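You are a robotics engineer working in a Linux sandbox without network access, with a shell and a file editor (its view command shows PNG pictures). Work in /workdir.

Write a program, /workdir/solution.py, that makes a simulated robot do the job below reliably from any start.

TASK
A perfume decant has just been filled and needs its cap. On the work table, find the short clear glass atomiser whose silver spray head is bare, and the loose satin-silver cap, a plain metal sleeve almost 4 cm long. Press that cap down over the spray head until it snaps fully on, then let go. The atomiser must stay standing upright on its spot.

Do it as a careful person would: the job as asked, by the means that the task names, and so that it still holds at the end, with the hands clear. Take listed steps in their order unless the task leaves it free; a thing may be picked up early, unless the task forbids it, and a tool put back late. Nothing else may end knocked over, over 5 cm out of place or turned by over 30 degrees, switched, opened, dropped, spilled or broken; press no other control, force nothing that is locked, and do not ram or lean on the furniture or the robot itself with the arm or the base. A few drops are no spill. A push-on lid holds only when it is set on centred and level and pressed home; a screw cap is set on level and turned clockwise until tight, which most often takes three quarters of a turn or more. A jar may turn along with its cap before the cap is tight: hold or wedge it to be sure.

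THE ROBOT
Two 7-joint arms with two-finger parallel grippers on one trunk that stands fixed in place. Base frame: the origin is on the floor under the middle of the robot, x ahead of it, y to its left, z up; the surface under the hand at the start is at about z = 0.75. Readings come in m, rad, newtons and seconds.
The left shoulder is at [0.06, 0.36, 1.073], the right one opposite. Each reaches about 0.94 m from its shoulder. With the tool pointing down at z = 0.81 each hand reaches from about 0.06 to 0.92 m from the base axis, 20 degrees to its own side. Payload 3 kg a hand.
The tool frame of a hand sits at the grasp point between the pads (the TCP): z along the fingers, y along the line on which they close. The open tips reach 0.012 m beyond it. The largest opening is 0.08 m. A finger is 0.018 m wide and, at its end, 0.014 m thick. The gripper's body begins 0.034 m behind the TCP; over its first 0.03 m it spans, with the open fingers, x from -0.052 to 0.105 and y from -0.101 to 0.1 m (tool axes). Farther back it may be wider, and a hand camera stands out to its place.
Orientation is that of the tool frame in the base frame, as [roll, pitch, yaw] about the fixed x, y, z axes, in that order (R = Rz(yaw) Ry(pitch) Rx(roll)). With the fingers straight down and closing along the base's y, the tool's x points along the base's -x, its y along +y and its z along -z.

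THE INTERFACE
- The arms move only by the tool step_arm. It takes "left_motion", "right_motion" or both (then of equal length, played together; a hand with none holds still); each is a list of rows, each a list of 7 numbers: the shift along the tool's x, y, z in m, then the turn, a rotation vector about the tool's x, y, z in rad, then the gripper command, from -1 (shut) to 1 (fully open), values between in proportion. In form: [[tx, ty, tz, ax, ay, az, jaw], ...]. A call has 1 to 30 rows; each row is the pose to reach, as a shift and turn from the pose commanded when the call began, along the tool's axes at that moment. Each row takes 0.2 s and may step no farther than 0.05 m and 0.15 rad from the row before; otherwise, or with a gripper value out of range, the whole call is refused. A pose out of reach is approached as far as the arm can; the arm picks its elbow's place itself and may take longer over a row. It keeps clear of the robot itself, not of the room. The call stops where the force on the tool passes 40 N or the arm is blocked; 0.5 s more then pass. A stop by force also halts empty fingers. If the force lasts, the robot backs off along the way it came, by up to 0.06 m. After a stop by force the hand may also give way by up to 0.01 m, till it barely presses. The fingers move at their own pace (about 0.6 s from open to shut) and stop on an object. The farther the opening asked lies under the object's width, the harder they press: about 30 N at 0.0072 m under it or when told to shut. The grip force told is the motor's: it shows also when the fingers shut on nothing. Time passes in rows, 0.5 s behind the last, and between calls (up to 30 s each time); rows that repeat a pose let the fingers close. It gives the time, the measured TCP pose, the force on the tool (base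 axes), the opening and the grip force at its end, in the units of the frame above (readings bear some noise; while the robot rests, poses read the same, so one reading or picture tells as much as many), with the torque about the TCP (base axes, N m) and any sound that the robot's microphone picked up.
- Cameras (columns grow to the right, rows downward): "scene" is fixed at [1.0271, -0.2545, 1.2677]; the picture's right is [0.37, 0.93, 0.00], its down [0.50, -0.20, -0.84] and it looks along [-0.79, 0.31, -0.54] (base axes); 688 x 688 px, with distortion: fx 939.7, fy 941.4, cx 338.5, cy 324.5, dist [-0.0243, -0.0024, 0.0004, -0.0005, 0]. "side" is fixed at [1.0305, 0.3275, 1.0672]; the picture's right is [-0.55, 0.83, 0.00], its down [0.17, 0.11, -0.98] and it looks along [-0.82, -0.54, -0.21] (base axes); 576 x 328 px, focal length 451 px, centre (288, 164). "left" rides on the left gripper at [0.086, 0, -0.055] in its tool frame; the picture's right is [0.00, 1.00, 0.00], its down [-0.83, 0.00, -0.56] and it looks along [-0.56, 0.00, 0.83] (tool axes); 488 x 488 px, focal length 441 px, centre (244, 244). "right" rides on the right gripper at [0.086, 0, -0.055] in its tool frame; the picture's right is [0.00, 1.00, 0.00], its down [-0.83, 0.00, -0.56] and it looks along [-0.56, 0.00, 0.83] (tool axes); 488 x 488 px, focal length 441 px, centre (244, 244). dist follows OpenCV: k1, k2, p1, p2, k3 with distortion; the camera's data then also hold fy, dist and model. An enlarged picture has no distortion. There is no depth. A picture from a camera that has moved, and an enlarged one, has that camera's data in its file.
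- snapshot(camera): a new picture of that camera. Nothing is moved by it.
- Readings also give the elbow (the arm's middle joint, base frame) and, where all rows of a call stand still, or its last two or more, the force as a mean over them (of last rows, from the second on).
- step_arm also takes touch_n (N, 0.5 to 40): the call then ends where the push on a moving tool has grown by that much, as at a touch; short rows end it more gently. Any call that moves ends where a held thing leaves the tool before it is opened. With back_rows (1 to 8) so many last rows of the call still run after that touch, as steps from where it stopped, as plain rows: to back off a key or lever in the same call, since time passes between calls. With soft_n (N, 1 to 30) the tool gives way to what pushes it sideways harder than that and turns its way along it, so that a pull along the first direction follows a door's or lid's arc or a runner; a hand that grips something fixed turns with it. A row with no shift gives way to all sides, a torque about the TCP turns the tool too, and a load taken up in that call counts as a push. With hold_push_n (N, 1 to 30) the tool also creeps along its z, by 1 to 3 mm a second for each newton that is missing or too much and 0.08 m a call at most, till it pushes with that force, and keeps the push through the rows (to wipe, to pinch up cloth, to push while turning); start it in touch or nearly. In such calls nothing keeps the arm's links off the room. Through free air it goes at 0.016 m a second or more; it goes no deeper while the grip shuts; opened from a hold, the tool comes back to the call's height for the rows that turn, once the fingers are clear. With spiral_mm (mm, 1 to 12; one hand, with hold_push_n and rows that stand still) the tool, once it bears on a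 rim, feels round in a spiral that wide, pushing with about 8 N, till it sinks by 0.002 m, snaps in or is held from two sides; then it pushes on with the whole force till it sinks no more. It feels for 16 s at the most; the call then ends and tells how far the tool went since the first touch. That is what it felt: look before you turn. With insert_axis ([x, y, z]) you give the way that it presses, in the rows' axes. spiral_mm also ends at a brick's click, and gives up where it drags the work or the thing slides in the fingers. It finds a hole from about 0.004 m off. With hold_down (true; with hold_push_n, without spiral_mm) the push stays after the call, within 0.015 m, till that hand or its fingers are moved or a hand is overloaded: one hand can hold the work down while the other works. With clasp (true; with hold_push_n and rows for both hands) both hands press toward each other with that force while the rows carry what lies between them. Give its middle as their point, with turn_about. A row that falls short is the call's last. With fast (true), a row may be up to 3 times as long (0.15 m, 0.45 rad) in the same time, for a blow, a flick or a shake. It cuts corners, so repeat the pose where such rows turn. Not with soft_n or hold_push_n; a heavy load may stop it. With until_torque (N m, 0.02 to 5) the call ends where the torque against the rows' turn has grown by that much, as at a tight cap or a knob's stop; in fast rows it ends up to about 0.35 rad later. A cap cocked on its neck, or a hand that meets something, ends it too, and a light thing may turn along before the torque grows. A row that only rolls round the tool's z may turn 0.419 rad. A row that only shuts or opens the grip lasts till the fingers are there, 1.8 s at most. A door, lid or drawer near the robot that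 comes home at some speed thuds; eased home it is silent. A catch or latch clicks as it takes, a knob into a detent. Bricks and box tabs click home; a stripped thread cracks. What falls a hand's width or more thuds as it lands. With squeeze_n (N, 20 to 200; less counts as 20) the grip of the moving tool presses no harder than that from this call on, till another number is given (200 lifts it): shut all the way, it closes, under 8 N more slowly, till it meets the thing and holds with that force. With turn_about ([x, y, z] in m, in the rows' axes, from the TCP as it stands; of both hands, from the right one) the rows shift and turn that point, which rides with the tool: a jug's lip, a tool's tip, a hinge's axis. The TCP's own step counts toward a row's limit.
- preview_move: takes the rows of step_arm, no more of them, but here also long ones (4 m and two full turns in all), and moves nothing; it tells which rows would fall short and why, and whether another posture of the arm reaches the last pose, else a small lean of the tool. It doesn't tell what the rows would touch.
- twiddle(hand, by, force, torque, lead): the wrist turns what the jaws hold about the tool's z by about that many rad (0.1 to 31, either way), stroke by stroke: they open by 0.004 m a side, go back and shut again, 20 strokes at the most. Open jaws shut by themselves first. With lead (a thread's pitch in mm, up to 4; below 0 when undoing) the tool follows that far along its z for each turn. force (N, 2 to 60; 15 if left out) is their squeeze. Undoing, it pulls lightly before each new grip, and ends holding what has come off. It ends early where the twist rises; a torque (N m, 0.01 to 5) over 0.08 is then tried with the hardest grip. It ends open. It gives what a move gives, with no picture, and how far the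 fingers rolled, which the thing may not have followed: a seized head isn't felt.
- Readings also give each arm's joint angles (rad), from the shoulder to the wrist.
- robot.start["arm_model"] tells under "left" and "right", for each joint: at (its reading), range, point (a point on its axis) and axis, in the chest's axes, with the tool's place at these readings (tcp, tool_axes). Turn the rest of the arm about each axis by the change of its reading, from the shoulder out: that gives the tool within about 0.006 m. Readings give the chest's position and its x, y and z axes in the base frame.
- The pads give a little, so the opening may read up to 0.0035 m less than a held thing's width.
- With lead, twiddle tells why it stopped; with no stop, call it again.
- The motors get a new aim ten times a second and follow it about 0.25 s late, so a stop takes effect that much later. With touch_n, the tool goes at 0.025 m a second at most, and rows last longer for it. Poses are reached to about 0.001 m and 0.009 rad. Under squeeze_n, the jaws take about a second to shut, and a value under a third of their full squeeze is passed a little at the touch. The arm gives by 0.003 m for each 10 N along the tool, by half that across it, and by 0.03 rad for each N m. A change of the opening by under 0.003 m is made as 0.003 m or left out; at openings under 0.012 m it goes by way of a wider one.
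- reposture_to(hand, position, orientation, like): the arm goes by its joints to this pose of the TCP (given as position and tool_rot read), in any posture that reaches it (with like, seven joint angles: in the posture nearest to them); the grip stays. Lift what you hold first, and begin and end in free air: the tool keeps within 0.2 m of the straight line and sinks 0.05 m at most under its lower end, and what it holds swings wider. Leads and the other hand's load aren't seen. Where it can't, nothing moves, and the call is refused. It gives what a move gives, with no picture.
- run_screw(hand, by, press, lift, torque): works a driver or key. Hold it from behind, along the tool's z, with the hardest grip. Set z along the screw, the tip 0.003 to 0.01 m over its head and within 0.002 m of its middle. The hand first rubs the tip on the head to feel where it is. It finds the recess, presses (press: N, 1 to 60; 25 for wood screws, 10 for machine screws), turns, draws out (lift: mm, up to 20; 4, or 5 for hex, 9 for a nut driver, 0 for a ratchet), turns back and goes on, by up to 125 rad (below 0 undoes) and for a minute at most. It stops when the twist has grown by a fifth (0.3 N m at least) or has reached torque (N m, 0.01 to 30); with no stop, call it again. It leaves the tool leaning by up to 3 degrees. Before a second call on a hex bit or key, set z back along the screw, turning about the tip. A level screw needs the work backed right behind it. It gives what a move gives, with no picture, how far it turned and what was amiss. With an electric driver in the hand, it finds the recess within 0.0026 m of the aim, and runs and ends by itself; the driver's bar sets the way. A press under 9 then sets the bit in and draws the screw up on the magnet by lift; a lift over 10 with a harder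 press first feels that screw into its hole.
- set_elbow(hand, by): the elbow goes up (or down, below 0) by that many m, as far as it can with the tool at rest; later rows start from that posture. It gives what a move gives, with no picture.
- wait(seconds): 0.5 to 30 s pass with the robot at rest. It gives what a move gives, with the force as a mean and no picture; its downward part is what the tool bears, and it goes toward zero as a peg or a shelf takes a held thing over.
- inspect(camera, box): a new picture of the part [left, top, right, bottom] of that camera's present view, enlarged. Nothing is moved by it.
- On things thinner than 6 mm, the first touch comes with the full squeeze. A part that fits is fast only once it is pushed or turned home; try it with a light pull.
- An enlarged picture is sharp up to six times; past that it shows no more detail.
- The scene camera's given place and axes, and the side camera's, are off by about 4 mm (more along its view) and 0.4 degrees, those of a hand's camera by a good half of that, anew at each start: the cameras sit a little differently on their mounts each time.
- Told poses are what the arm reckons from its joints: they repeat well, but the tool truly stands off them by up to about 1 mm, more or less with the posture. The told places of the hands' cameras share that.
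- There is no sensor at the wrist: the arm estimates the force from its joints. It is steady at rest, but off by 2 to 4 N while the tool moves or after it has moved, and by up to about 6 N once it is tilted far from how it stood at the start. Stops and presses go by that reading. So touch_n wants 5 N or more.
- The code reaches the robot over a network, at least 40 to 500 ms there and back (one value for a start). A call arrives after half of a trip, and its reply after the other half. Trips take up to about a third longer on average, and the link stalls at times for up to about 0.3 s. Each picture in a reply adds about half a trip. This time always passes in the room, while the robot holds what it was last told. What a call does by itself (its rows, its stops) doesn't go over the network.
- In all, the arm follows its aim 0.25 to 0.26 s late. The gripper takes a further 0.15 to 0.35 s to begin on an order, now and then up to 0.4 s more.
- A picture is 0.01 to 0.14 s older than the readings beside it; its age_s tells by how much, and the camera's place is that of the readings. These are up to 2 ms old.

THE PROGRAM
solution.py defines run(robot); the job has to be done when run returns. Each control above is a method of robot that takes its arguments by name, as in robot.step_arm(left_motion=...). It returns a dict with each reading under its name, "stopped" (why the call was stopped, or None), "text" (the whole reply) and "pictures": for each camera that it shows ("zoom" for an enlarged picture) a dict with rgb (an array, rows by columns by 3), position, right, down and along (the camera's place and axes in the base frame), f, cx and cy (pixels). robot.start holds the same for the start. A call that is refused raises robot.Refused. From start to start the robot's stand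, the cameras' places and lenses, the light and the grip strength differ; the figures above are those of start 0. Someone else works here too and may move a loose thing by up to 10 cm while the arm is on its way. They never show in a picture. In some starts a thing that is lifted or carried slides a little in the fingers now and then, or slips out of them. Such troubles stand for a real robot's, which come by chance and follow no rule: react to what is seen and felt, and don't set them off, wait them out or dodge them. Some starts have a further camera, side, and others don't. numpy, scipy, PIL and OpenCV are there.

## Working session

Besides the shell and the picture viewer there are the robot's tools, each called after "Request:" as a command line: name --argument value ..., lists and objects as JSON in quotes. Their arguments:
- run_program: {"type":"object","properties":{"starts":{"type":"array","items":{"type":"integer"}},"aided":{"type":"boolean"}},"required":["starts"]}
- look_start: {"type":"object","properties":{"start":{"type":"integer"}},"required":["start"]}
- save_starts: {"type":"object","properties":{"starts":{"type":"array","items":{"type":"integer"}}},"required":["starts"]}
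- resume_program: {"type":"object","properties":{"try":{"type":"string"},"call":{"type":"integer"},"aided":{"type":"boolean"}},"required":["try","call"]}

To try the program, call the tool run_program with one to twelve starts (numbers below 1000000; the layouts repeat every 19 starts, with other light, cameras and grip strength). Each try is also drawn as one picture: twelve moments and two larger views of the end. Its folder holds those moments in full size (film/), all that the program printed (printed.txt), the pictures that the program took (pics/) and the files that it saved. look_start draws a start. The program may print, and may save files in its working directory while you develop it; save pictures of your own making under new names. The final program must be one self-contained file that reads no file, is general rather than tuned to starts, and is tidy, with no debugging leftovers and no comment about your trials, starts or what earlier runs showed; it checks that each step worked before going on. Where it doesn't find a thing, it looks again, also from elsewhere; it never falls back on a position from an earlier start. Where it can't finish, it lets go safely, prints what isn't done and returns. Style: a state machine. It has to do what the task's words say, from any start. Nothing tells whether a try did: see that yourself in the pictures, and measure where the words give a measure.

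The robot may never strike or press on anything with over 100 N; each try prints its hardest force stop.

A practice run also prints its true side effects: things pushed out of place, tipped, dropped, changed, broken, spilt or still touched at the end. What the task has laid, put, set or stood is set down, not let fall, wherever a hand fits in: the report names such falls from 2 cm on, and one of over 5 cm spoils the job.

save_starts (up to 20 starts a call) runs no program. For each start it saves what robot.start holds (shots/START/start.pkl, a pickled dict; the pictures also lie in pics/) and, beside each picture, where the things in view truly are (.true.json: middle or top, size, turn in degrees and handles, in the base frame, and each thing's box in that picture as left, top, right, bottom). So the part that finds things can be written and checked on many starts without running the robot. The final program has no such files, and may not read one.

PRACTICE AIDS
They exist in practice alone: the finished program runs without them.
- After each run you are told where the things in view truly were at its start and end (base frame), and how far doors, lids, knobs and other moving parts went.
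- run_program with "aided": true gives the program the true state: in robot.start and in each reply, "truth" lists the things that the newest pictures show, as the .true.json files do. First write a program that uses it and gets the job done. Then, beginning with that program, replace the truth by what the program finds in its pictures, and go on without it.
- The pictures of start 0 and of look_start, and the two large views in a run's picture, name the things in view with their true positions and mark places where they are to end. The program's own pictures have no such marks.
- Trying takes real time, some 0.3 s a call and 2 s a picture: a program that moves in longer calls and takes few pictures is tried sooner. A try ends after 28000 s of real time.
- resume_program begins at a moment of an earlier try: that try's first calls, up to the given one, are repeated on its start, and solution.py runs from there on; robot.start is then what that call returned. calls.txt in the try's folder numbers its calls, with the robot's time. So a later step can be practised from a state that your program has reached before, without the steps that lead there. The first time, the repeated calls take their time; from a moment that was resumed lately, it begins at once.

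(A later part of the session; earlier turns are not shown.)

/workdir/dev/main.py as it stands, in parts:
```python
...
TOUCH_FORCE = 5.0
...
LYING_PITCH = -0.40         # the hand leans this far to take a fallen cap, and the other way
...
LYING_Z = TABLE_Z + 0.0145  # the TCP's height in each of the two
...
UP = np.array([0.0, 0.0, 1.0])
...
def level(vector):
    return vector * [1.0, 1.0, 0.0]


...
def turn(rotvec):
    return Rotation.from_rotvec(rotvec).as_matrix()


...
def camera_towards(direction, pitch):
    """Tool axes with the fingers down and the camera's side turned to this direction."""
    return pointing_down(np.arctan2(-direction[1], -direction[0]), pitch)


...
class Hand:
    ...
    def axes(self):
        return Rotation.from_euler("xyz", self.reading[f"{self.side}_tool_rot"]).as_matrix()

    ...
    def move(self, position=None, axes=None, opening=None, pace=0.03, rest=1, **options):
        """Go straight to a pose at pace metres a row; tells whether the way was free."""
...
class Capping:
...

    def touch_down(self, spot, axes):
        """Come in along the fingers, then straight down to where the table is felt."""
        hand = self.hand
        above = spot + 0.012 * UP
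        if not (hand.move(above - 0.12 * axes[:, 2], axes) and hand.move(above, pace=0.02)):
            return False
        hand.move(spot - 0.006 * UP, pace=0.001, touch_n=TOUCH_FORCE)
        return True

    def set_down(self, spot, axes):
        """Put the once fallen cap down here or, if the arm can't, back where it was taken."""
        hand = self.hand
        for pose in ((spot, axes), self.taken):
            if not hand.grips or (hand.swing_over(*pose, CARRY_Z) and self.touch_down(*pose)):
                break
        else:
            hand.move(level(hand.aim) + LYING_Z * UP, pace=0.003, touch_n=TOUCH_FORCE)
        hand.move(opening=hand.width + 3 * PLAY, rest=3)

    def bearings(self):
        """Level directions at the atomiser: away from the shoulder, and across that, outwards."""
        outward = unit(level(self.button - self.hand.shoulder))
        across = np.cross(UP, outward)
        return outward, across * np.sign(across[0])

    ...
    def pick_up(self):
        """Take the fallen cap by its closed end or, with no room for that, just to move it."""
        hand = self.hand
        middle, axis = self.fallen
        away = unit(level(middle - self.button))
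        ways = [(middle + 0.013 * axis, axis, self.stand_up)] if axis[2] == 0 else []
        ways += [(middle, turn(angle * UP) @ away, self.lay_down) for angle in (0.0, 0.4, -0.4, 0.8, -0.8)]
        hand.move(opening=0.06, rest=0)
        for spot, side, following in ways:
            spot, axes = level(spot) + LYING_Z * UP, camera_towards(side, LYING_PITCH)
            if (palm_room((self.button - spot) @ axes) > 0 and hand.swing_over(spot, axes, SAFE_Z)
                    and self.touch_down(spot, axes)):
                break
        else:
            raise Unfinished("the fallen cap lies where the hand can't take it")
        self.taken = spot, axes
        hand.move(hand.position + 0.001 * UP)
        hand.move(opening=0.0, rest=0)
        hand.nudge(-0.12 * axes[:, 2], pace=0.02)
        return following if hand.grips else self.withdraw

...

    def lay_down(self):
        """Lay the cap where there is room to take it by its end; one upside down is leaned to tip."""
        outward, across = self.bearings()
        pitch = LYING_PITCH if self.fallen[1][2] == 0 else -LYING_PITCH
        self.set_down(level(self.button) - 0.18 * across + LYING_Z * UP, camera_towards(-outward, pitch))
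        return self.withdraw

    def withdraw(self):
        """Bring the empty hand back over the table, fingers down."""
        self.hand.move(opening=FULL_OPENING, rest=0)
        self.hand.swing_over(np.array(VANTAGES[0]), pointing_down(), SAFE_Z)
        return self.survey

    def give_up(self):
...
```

Request:
run_program --starts '[35,36,37]' --aided true

```text
start 35: the program ran to its end; ended at 1221 s after 594 calls; force stops 1, the hardest at 40 N; side effects: decant work overcap tipped; picture: runs/029_start35/film.png
truly, at the start (base frame, m): spray pump middle [0.57, -0.09, 0.787], turned 90.0 degrees; toner cap middle [0.801, -0.264, 0.918], turned 178.0 degrees; toner bottle middle [0.801, -0.264, 0.835], turned 178.0 degrees; short silver-capped atomiser button middle [0.57, -0.09, 0.817], slid to -0.0 (shut 0.0, open 0.003); lettered box lid middle [0.672, -0.504, 0.778], turned 91.0 degrees; long satin overcap middle [0.57, 0.05, 0.768], turned 90.0 degrees; flat gift box middle [0.672, -0.504, 0.77], turned 91.0 degrees; short silver-capped perfume atomiser middle [0.57, -0.09, 0.777], turned 90.0 degrees; sample cap middle [0.833, -0.239, 0.815], turned 90.0 degrees; sample cap middle [0.842, -0.261, 0.814], turned 90.0 degrees; flacon cap middle [0.779, -0.179, 0.764], turned 93.0 degrees; white-capped sample tube middle [0.833, -0.239, 0.781], turned 90.0 degrees; yellow-capped sample tube middle [0.842, -0.261, 0.781], turned 90.0 degrees; test tube middle [0.802, 0.142, 0.832], turned 90.0 degrees; test tube middle [0.8, 0.117, 0.832], turned 90.0 degrees; test tube middle [0.803, 0.167, 0.832], turned 90.0 degrees
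truly, at the end (base frame, m): spray pump middle [0.57, -0.09, 0.787], turned 90.0 degrees; short silver-capped atomiser button middle [0.57, -0.09, 0.817], slid to -0.0 (shut 0.0, open 0.003); short silver-capped perfume atomiser middle [0.57, -0.09, 0.777], turned 90.0 degrees; long satin overcap middle [0.661, -0.026, 0.768], turned 44.0 degrees; lettered box lid middle [0.672, -0.504, 0.778], turned 91.0 degrees; test tube middle [0.813, 0.069, 0.832], turned 114.0 degrees; flacon cap middle [0.783, -0.071, 0.764], turned 84.0 degrees; flat gift box middle [0.672, -0.504, 0.77], turned 91.0 degrees; test tube middle [0.813, 0.094, 0.832], turned 106.0 degrees; test tube middle [0.809, 0.117, 0.832], turned 96.0 degrees; test tube middle [0.809, 0.142, 0.832], turned 97.0 degrees; test tube middle [0.809, 0.166, 0.832], turned 96.0 degrees; dropper cap middle [0.847, 0.0, 0.806], turned 125.0 degrees; wide sample cap middle [0.839, 0.092, 0.82], turned 94.0 degrees; flacon cap middle [0.779, -0.179, 0.764], turned 93.0 degrees; test tube rack middle [0.824, 0.104, 0.786], turned 91.0 degrees
truly, parts that move: short silver-capped atomiser button slides from 0 (shut) to 3 (open) mm: -0 at the start, -0 to -0 on the way, -0 at the end
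Not done: the cap is not known to be snapped on, as the step 'survey' keeps failing.
survey calibrate grip regain survey seek_fallen_cap size_up open FLIPPED pick_up | stand_up | withdraw survey pick_up | lay_down > | withdraw survey pick_up | lay_down > | withdraw survey pick_up | lay_down > | withdraw survey pick_up | lay_down > | withdraw survey pick_up | lay_down > | withdraw survey pick_up | lay_down > | withdraw survey pick_up | lay_down > | withdraw survey pick_up | lay_down > | withdraw survey pick_up | lay_down > | withdraw survey pick_up | lay_down > | withdraw survey pick_up | lay_down > | withdraw survey pick_up | lay_down > | withdraw survey pick_up | lay_down > | withdraw survey pick_up | withdraw survey pick_up | withdraw survey pick_up | withdraw survey pick_up | | lay_down > | withdraw survey pick_up | withdraw give_up

start 36: the program ran to its end; ended at 317 s after 241 calls; force stops 0; side effects: none; picture: runs/029_start36/film.png
truly, at the start (base frame, m): spray pump middle [0.57, -0.09, 0.787], turned 90.0 degrees; short silver-capped atomiser button middle [0.57, -0.09, 0.817], slid to -0.0 (shut 0.0, open 0.003); short silver-capped perfume atomiser middle [0.57, -0.09, 0.777], turned 90.0 degrees; toner cap middle [0.801, -0.264, 0.918], turned 178.0 degrees; long satin overcap middle [0.57, 0.05, 0.768], turned 90.0 degrees; toner bottle middle [0.801, -0.264, 0.835], turned 178.0 degrees; lettered box lid middle [0.672, -0.504, 0.778], turned 91.0 degrees; test tube middle [0.803, 0.167, 0.832], turned 90.0 degrees; test tube middle [0.802, 0.142, 0.832], turned 90.0 degrees; test tube middle [0.8, 0.117, 0.832], turned 90.0 degrees; test tube middle [0.798, 0.092, 0.832], turned 90.0 degrees; flacon cap middle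 [0.779, -0.179, 0.764], turned 93.0 degrees; flat gift box middle [0.672, -0.504, 0.77], turned 91.0 degrees; sample cap middle [0.833, -0.239, 0.815], turned 90.0 degrees; test tube middle [0.796, 0.067, 0.832], turned 90.0 degrees; square sample cap middle [0.831, 0.14, 0.842], turned 86.0 degrees
truly, at the end (base frame, m): spray pump middle [0.571, -0.09, 0.787], turned 90.0 degrees; long satin overcap middle [0.571, -0.09, 0.816], turned -166.0 degrees; short silver-capped atomiser button middle [0.571, -0.09, 0.817], slid to -0.0 (shut 0.0, open 0.003); short silver-capped perfume atomiser middle [0.571, -0.09, 0.777], turned 90.0 degrees; toner cap middle [0.801, -0.264, 0.918], turned 178.0 degrees; flacon cap middle [0.783, -0.071, 0.764], turned 84.0 degrees; flacon cap middle [0.779, -0.179, 0.764], turned 93.0 degrees; test tube middle [0.796, 0.067, 0.832], turned 90.0 degrees; test tube middle [0.798, 0.092, 0.832], turned 90.0 degrees; toner bottle middle [0.801, -0.264, 0.835], turned 178.0 degrees; dropper cap middle [0.846, -0.001, 0.806], turned 125.0 degrees; test tube middle [0.8, 0.117, 0.832], turned 90.0 degrees; sample cap middle [0.833, -0.239, 0.815], turned 90.0 degrees; black perfume flacon middle [0.836, -0.077, 0.764], turned 84.0 degrees; wide sample cap middle [0.827, 0.09, 0.82], turned 90.0 degrees; dropper bottle middle [0.846, -0.001, 0.785], turned 125.0 degrees
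truly, parts that move: short silver-capped atomiser button slides from 0 (shut) to 3 (open) mm: -0 at the start, -0 to -0 on the way, -0 at the end
The cap is snapped on and the atomiser stands upright.
survey calibrate grip regain survey seek_fallen_cap size_up open FLIPPED pick_up | stand_up heard: thud SLIP withdraw survey seek_fallen_cap size_up open pick_up | stand_up | withdraw survey grip carry align DROP align regain survey check press_on_top | heard: snap check finish

start 37: the program ran to its end; ended at 1125 s after 620 calls; force stops 1, the hardest at 40 N; side effects: decant work overcap tipped; picture: runs/029_start37/film.png
truly, at the start (base frame, m): spray pump middle [0.57, -0.09, 0.787], turned 90.0 degrees; toner cap middle [0.801, -0.264, 0.918], turned 178.0 degrees; long satin overcap middle [0.57, 0.05, 0.768], turned 90.0 degrees; toner bottle middle [0.801, -0.264, 0.835], turned 178.0 degrees; lettered box lid middle [0.672, -0.504, 0.778], turned 91.0 degrees; short silver-capped atomiser button middle [0.57, -0.09, 0.817], slid to -0.0 (shut 0.0, open 0.003); test tube middle [0.803, 0.167, 0.832], turned 90.0 degrees; test tube middle [0.802, 0.142, 0.832], turned 90.0 degrees; test tube middle [0.8, 0.117, 0.832], turned 90.0 degrees; flat gift box middle [0.672, -0.504, 0.77], turned 91.0 degrees; test tube middle [0.798, 0.092, 0.832], turned 90.0 degrees; test tube middle [0.796, 0.067, 0.832], turned 90.0 degrees; square sample cap middle [0.832, 0.165, 0.838], turned 98.0 degrees; square sample cap middle [0.831, 0.14, 0.842], turned 86.0 degrees; short silver-capped perfume atomiser middle [0.57, -0.09, 0.777], turned 90.0 degrees; wide sample cap middle [0.858, -0.26, 0.813], turned 90.0 degrees
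truly, at the end (base frame, m): spray pump middle [0.57, -0.09, 0.787], turned 90.0 degrees; short silver-capped atomiser button middle [0.57, -0.09, 0.817], slid to -0.0 (shut 0.0, open 0.003); short silver-capped perfume atomiser middle [0.57, -0.09, 0.777], turned 90.0 degrees; long satin overcap middle [0.64, 0.02, 0.768], turned -109.0 degrees; lettered box lid middle [0.672, -0.504, 0.778], turned 91.0 degrees; test tube middle [0.796, 0.067, 0.832], turned 90.0 degrees; test tube middle [0.798, 0.092, 0.832], turned 90.0 degrees; flat gift box middle [0.672, -0.504, 0.77], turned 91.0 degrees; test tube middle [0.8, 0.117, 0.832], turned 90.0 degrees; flacon cap middle [0.783, -0.071, 0.764], turned 84.0 degrees; test tube middle [0.802, 0.142, 0.832], turned 90.0 degrees; test tube middle [0.803, 0.167, 0.832], turned 90.0 degrees; wide sample cap middle [0.827, 0.09, 0.82], turned 90.0 degrees; test tube rack middle [0.813, 0.104, 0.786], turned 86.0 degrees; flacon cap middle [0.779, -0.179, 0.764], turned 93.0 degrees
truly, parts that move: short silver-capped atomiser button slides from 0 (shut) to 3 (open) mm: -0 at the start, -0 to -0 on the way, -0 at the end; silver button slides from 0 (shut) to 3 (open) mm: -0 at the start, -0 to -0 on the way, -0 at the end
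Not done: the cap is not known to be snapped on, as the step 'survey' keeps failing.
survey calibrate grip regain survey seek_fallen_cap size_up open FLIPPED pick_up | stand_up | withdraw survey pick_up | lay_down > | withdraw survey pick_up | lay_down > | withdraw survey pick_up | lay_down > | withdraw survey pick_up | lay_down > | withdraw survey pick_up | lay_down > | withdraw survey pick_up | lay_down > | withdraw survey pick_up | lay_down > | withdraw survey pick_up | lay_down > | withdraw survey pick_up | lay_down > | withdraw survey pick_up | lay_down > | withdraw survey pick_up | lay_down > | withdraw survey pick_up | lay_down > | withdraw survey pick_up | lay_down > | withdraw survey pick_up | lay_down > | withdraw survey pick_up | lay_down > | withdraw survey pick_up | lay_down > | withdraw survey pick_up | lay_down > | withdraw survey pick_up | lay_down > | withdraw give_up
```

```bash
cd /workdir; awk '/== lay_down/{n++} n==1' runs/029_start37/log.txt | awk '/== withdraw/{exit} 1' | sed 's/approached as far as the arm can//' | cut -c1-200; grep -h -B2 "40 N\|passed" runs/029_start3[57]/log.txt | cut -c1-190 | head -8; grep -c . runs/029_start37/log.txt
```

```text
== lay_down left
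  169.9 l p[433.7  44.2 879.6] e[ 0.22 -0.26 -0.4 ] F[0.1, 0.4, -0.9] w0.016 g38.6 ['stops so far: 1, the hardest at 40 N']
  172.6 l p[ 452.9 -224.4  880. ] e[0.54 0.13 0.  ] F[-0.5, 0.2, 0.0] w0.016 g38.8 ['stops so far: 1, the hardest at 40 N']
  175.5 l p[ 451.9 -225.   879.7] e[-0.46 -0.47 -0.3 ] F[0.1, 1.0, 0.4] w0.016 g39.0 ['stops so far: 1, the hardest at 40 N']
  176.5 l p[ 466.8 -237.3  883.4] e[0. 0. 0.] F[0.3, 0.9, -0.8] w0.016 g39.2 ['left hand out of reach, : row 1 (row 1: the arm is stretched; short by 0.005 m', 'stops so far: 1, the hardest at 40 N']
  179.5 l p[465.9  12.2 880.2] e[-0.6   0.44  0.2 ] F[0.5, -0.4, -0.6] w0.016 g39.2 ['stops so far: 1, the hardest at 40 N']
  181.8 l p[465.9  12.7 880.3] e[-0.6   0.94  0.3 ] F[1.3, 0.4, -0.9] w0.016 g39.0 ['stops so far: 1, the hardest at 40 N']
  183.2 l p[431.8  45.  887.3] e[-1.08  0.78  0.27] F[0.1, -0.6, -0.8] w0.016 g38.7 ['stops so far: 1, the hardest at 40 N']
  185.3 l p[465.7  12.7 776.6] e[-0.8   0.94  0.1 ] F[1.0, 0.0, 0.1] w0.016 g38.8 ['stops so far: 1, the hardest at 40 N']
  188.9 l p[466.2  12.6 765.8] e[-0.3   0.84  0.  ] F[0.0, 1.4, 1.1] w0.016 g39.0 ['stops so far: 1, the hardest at 40 N', 'stopped in row 15 (left hand): the force on the tool changed by as much as w
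  190.8 l p[466.2  12.6 765.8] e[-0.3   0.84  0.  ] F[0.4, 1.3, 0.7] w0.0279 g0.0 ['stops so far: 1, the hardest at 40 N']
  1115.2 l p[666.9 -16.8 969.9] e[ 0.72  0.34 -0.1 ] F[0.1, -2.7, -1.9] w0.0598 g0.0 
  1117.1 l p[706.  11. 892.] e[ 2.79 -0.36  4.97] F[-3.3, -0.9, 10.0] w0.0598 g0.0 
  1118.7 l p[699.6  -0.3 870.9] e[0. 0. 0.] F[-1.1, -3.1, -3.4] w0.0598 g0.0 ['stops so far: 1, the hardest at 40 N', 'stopped in row 4 (left hand): the force on the tool passed its limit at
  1120.5 l p[699.7   1.6 969.8] e[ 0.1  1.9 -0.2] F[-0.5, -1.4, -1.8] w0.0598 g0.1 ['stops so far: 1, the hardest at 40 N']
  1123.6 l p[666.6 -14.9 970.8] e[0.42 2.24 0.8 ] F[-0.4, -1.8, -1.5] w0.0598 g0.0 ['stops so far: 1, the hardest at 40 N']
  1126.3 l p[666.3 -15.2 970.3] e[0.12 1.94 0.3 ] F[-1.9, -1.7, -0.9] w0.0598 g0.1 ['stops so far: 1, the hardest at 40 N']
  1128.3 l p[689.   25.4 886.8] e[-0.19  1.87 -0.23] F[-2.4, -1.7, -1.5] w0.0598 g0.1 ['stops so far: 1, the hardest at 40 N']
  1130.7 l p[665.  -15.8 776.8] e[-1.18  1.34  0.3 ] F[-0.9, -1.6, -1.1] w0.0598 g0.1 ['stops so far: 1, the hardest at 40 N']
763
```

```bash
cd /workdir; grep -n -m1 -B9 "passed its limit" runs/029_start37/log.txt | sed 's/truth.*//' | cut -c1-215; grep -n -m1 "== pick_up" runs/029_start37/log.txt; grep -n "passed its limit" runs/029_start35/log.txt | cut -c1-80
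```

```text
107-  96.2 l p[507.2  47.9 896.9] e[-0.33 -0.06  0.24] F[0.6, 0.9, 0.7] w0.0799 g0.0 
108-    
109-== pick_up left
110-  97.8 l p[507.3  47.9 897.2] e[-0.23 -0.06  0.54] F[0.2, 0.5, 0.7] w0.0598 g0.0 
111-  99.1 l p[506.9  48.6 969.2] e[-0.63  0.64 -0.8 ] F[0.2, -0.1, -1.5] w0.0598 g0.1 
112-  102.4 l p[552.9  47.8 969.9] e[-0.04 -0.16 -0.1 ] F[-0.8, 0.2, 0.3] w0.0598 g0.1 
113-  105.7 l p[552.6  47.9 969.9] e[-0.34 -0.06 -0.1 ] F[0.4, -0.1, -0.5] w0.0598 g0.0 
114-  107.4 l p[505.8  48.1 887.1] e[-0.41  0.14  0.07] F[-0.5, 0.6, 0.7] w0.0598 g0.0 
115-  109.6 l p[552.6  47.4 776.3] e[-0.34 -0.56 -0.2 ] F[0.7, 0.4, 0.0] w0.0598 g0.0 
116:  113.2 l p[552.7  47.9 764.9] e[0. 0. 0.] F[1.0, -0.1, 1.2] w0.0598 g0.1 ['stops so far: 1, the hardest at 40 N', 'stopped in row 15 (left hand): the force on the tool passed its limit at 40 N (the readings are
109:== pick_up left
682:  1118.7 l p[699.6  -0.3 870.9] e[0. 0. 0.] F[-1.1, -3.1, -3.4] w0.0598 g0.0
```

```bash
cd /workdir; python3 - <<'E'
s=open('dev/main.py').read()
def rep(a,b):
    global s
    assert s.count(a)==1,(s.count(a),a)
    s=s.replace(a,b)
def between(a,b,new):
    global s
    i=s.index(a); j=s.index(b,i); s=s[:i]+new+s[j:]
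between('    def touch_down(','    def set_down','''    def touch_down(self, spot, axes):
        """Come in along the fingers, then straight down to where the table is felt."""
        hand = self.hand
        above = spot + 0.008 * UP
        if not all(hand.move(point, axes, pace=0.02, touch_n=2 * TOUCH_FORCE)
                   for point in (above - 0.12 * axes[:, 2], above)):
            return False
        hand.move(spot - 0.006 * UP, pace=0.0005, touch_n=TOUCH_FORCE)
        return True

''')
between('    def lay_down(','    def withdraw','''    def lay_down(self):
        """Lay the cap where there is room to take it by its end."""
        outward, across = self.bearings()
        self.set_down(level(self.button) - 0.18 * across + LYING_Z * UP, camera_towards(-outward, LYING_PITCH))
        return self.withdraw

    def tip_over(self):
        """Lean a cap that stood upside down so far that it lies down as it is let go."""
        outward, across = self.bearings()
        self.set_down(level(self.button) - 0.15 * outward + LYING_Z * UP, camera_towards(across, -LYING_PITCH))
        return self.withdraw

''')
between("        ways = [(middle + 0.013","        hand.move(opening=0.06, rest=0)\n        for spot",'''        ways = [(middle, turn(angle * UP) @ away, self.tip_over if axis[2] else self.lay_down)
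                for angle in (0.0, 0.4, -0.4, 0.8, -0.8, 1.2, -1.2)]
        if not axis[2]:
            ways.insert(0, (middle + 0.013 * axis, axis, self.stand_up))
''')
open('dev/main.py','w').write(s)
E
cat dev/main.py dev/wrap.py dev/t12.py > solution.py; python3 -c "import solution"; rm -f log.txt
```

```text
(no output)
```

Request:
run_program --starts '[35,37]' --aided true

```text
start 35: the program ran to its end; ended at 504 s after 270 calls; force stops 0; side effects: none; picture: runs/030_start35/film.png
truly, at the start (base frame, m): spray pump middle [0.57, -0.09, 0.787], turned 90.0 degrees; toner cap middle [0.801, -0.264, 0.918], turned 178.0 degrees; toner bottle middle [0.801, -0.264, 0.835], turned 178.0 degrees; short silver-capped atomiser button middle [0.57, -0.09, 0.817], slid to -0.0 (shut 0.0, open 0.003); lettered box lid middle [0.672, -0.504, 0.778], turned 91.0 degrees; long satin overcap middle [0.57, 0.05, 0.768], turned 90.0 degrees; flat gift box middle [0.672, -0.504, 0.77], turned 91.0 degrees; short silver-capped perfume atomiser middle [0.57, -0.09, 0.777], turned 90.0 degrees; sample cap middle [0.833, -0.239, 0.815], turned 90.0 degrees; sample cap middle [0.842, -0.261, 0.814], turned 90.0 degrees; flacon cap middle [0.779, -0.179, 0.764], turned 93.0 degrees; white-capped sample tube middle [0.833, -0.239, 0.781], turned 90.0 degrees; yellow-capped sample tube middle [0.842, -0.261, 0.781], turned 90.0 degrees; test tube middle [0.802, 0.142, 0.832], turned 90.0 degrees; test tube middle [0.8, 0.117, 0.832], turned 90.0 degrees; test tube middle [0.803, 0.167, 0.832], turned 90.0 degrees
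truly, at the end (base frame, m): spray pump middle [0.571, -0.09, 0.787], turned 90.0 degrees; long satin overcap middle [0.571, -0.09, 0.816], turned 2.0 degrees; short silver-capped atomiser button middle [0.571, -0.09, 0.817], slid to -0.0 (shut 0.0, open 0.003); short silver-capped perfume atomiser middle [0.571, -0.09, 0.777], turned 90.0 degrees; toner cap middle [0.801, -0.264, 0.918], turned 178.0 degrees; flacon cap middle [0.783, -0.071, 0.764], turned 84.0 degrees; flacon cap middle [0.779, -0.179, 0.764], turned 93.0 degrees; test tube middle [0.796, 0.067, 0.832], turned 90.0 degrees; test tube middle [0.798, 0.092, 0.832], turned 90.0 degrees; toner bottle middle [0.801, -0.264, 0.835], turned 178.0 degrees; dropper cap middle [0.847, 0.0, 0.806], turned 125.0 degrees; test tube middle [0.8, 0.117, 0.832], turned 90.0 degrees; sample cap middle [0.833, -0.239, 0.815], turned 90.0 degrees; black perfume flacon middle [0.836, -0.077, 0.764], turned 84.0 degrees; wide sample cap middle [0.827, 0.09, 0.82], turned 90.0 degrees; dropper bottle middle [0.847, 0.0, 0.785], turned 125.0 degrees
truly, parts that move: short silver-capped atomiser button slides from 0 (shut) to 3 (open) mm: -0 at the start, -0 to -0 on the way, -0 at the end
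The cap is snapped on and the atomiser stands upright.
survey calibrate grip regain survey seek_fallen_cap size_up open FLIPPED pick_up | stand_up | withdraw survey pick_up | tip_over | withdraw survey seek_fallen_cap size_up open pick_up | stand_up | withdraw survey grip survey grip carry align DROP align regain survey check press_on_top | heard: snap check finish

start 37: the program ran to its end; ended at 381 s after 234 calls; force stops 0; side effects: none; picture: runs/030_start37/film.png
truly, at the start (base frame, m): spray pump middle [0.57, -0.09, 0.787], turned 90.0 degrees; toner cap middle [0.801, -0.264, 0.918], turned 178.0 degrees; long satin overcap middle [0.57, 0.05, 0.768], turned 90.0 degrees; toner bottle middle [0.801, -0.264, 0.835], turned 178.0 degrees; lettered box lid middle [0.672, -0.504, 0.778], turned 91.0 degrees; short silver-capped atomiser button middle [0.57, -0.09, 0.817], slid to -0.0 (shut 0.0, open 0.003); test tube middle [0.803, 0.167, 0.832], turned 90.0 degrees; test tube middle [0.802, 0.142, 0.832], turned 90.0 degrees; test tube middle [0.8, 0.117, 0.832], turned 90.0 degrees; flat gift box middle [0.672, -0.504, 0.77], turned 91.0 degrees; test tube middle [0.798, 0.092, 0.832], turned 90.0 degrees; test tube middle [0.796, 0.067, 0.832], turned 90.0 degrees; square sample cap middle [0.832, 0.165, 0.838], turned 98.0 degrees; square sample cap middle [0.831, 0.14, 0.842], turned 86.0 degrees; short silver-capped perfume atomiser middle [0.57, -0.09, 0.777], turned 90.0 degrees; wide sample cap middle [0.858, -0.26, 0.813], turned 90.0 degrees
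truly, at the end (base frame, m): spray pump middle [0.57, -0.09, 0.787], turned 90.0 degrees; long satin overcap middle [0.569, -0.09, 0.815], turned 35.0 degrees; short silver-capped atomiser button middle [0.57, -0.09, 0.817], slid to -0.0 (shut 0.0, open 0.003); short silver-capped perfume atomiser middle [0.57, -0.09, 0.777], turned 90.0 degrees; toner cap middle [0.801, -0.264, 0.918], turned 178.0 degrees; flacon cap middle [0.783, -0.071, 0.764], turned 84.0 degrees; flacon cap middle [0.779, -0.179, 0.764], turned 93.0 degrees; test tube middle [0.796, 0.067, 0.832], turned 90.0 degrees; test tube middle [0.798, 0.092, 0.832], turned 90.0 degrees; toner bottle middle [0.801, -0.264, 0.835], turned 178.0 degrees; dropper cap middle [0.846, -0.001, 0.806], turned 125.0 degrees; test tube middle [0.8, 0.117, 0.832], turned 90.0 degrees; sample cap middle [0.833, -0.239, 0.815], turned 90.0 degrees; black perfume flacon middle [0.836, -0.077, 0.764], turned 84.0 degrees; wide sample cap middle [0.827, 0.09, 0.82], turned 90.0 degrees; green perfume flacon middle [0.831, -0.176, 0.764], turned 93.0 degrees
truly, parts that move: short silver-capped atomiser button slides from 0 (shut) to 3 (open) mm: -0 at the start, -0 to -0 on the way, -0 at the end; silver button slides from 0 (shut) to 3 (open) mm: -0 at the start, -0 to -0 on the way, -0 at the end
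The cap is snapped on and the atomiser stands upright.
survey calibrate grip regain survey seek_fallen_cap size_up open FLIPPED pick_up | stand_up | withdraw survey pick_up | tip_over | withdraw survey seek_fallen_cap size_up open pick_up | stand_up | withdraw survey grip carry align DROP align regain survey check finish
```

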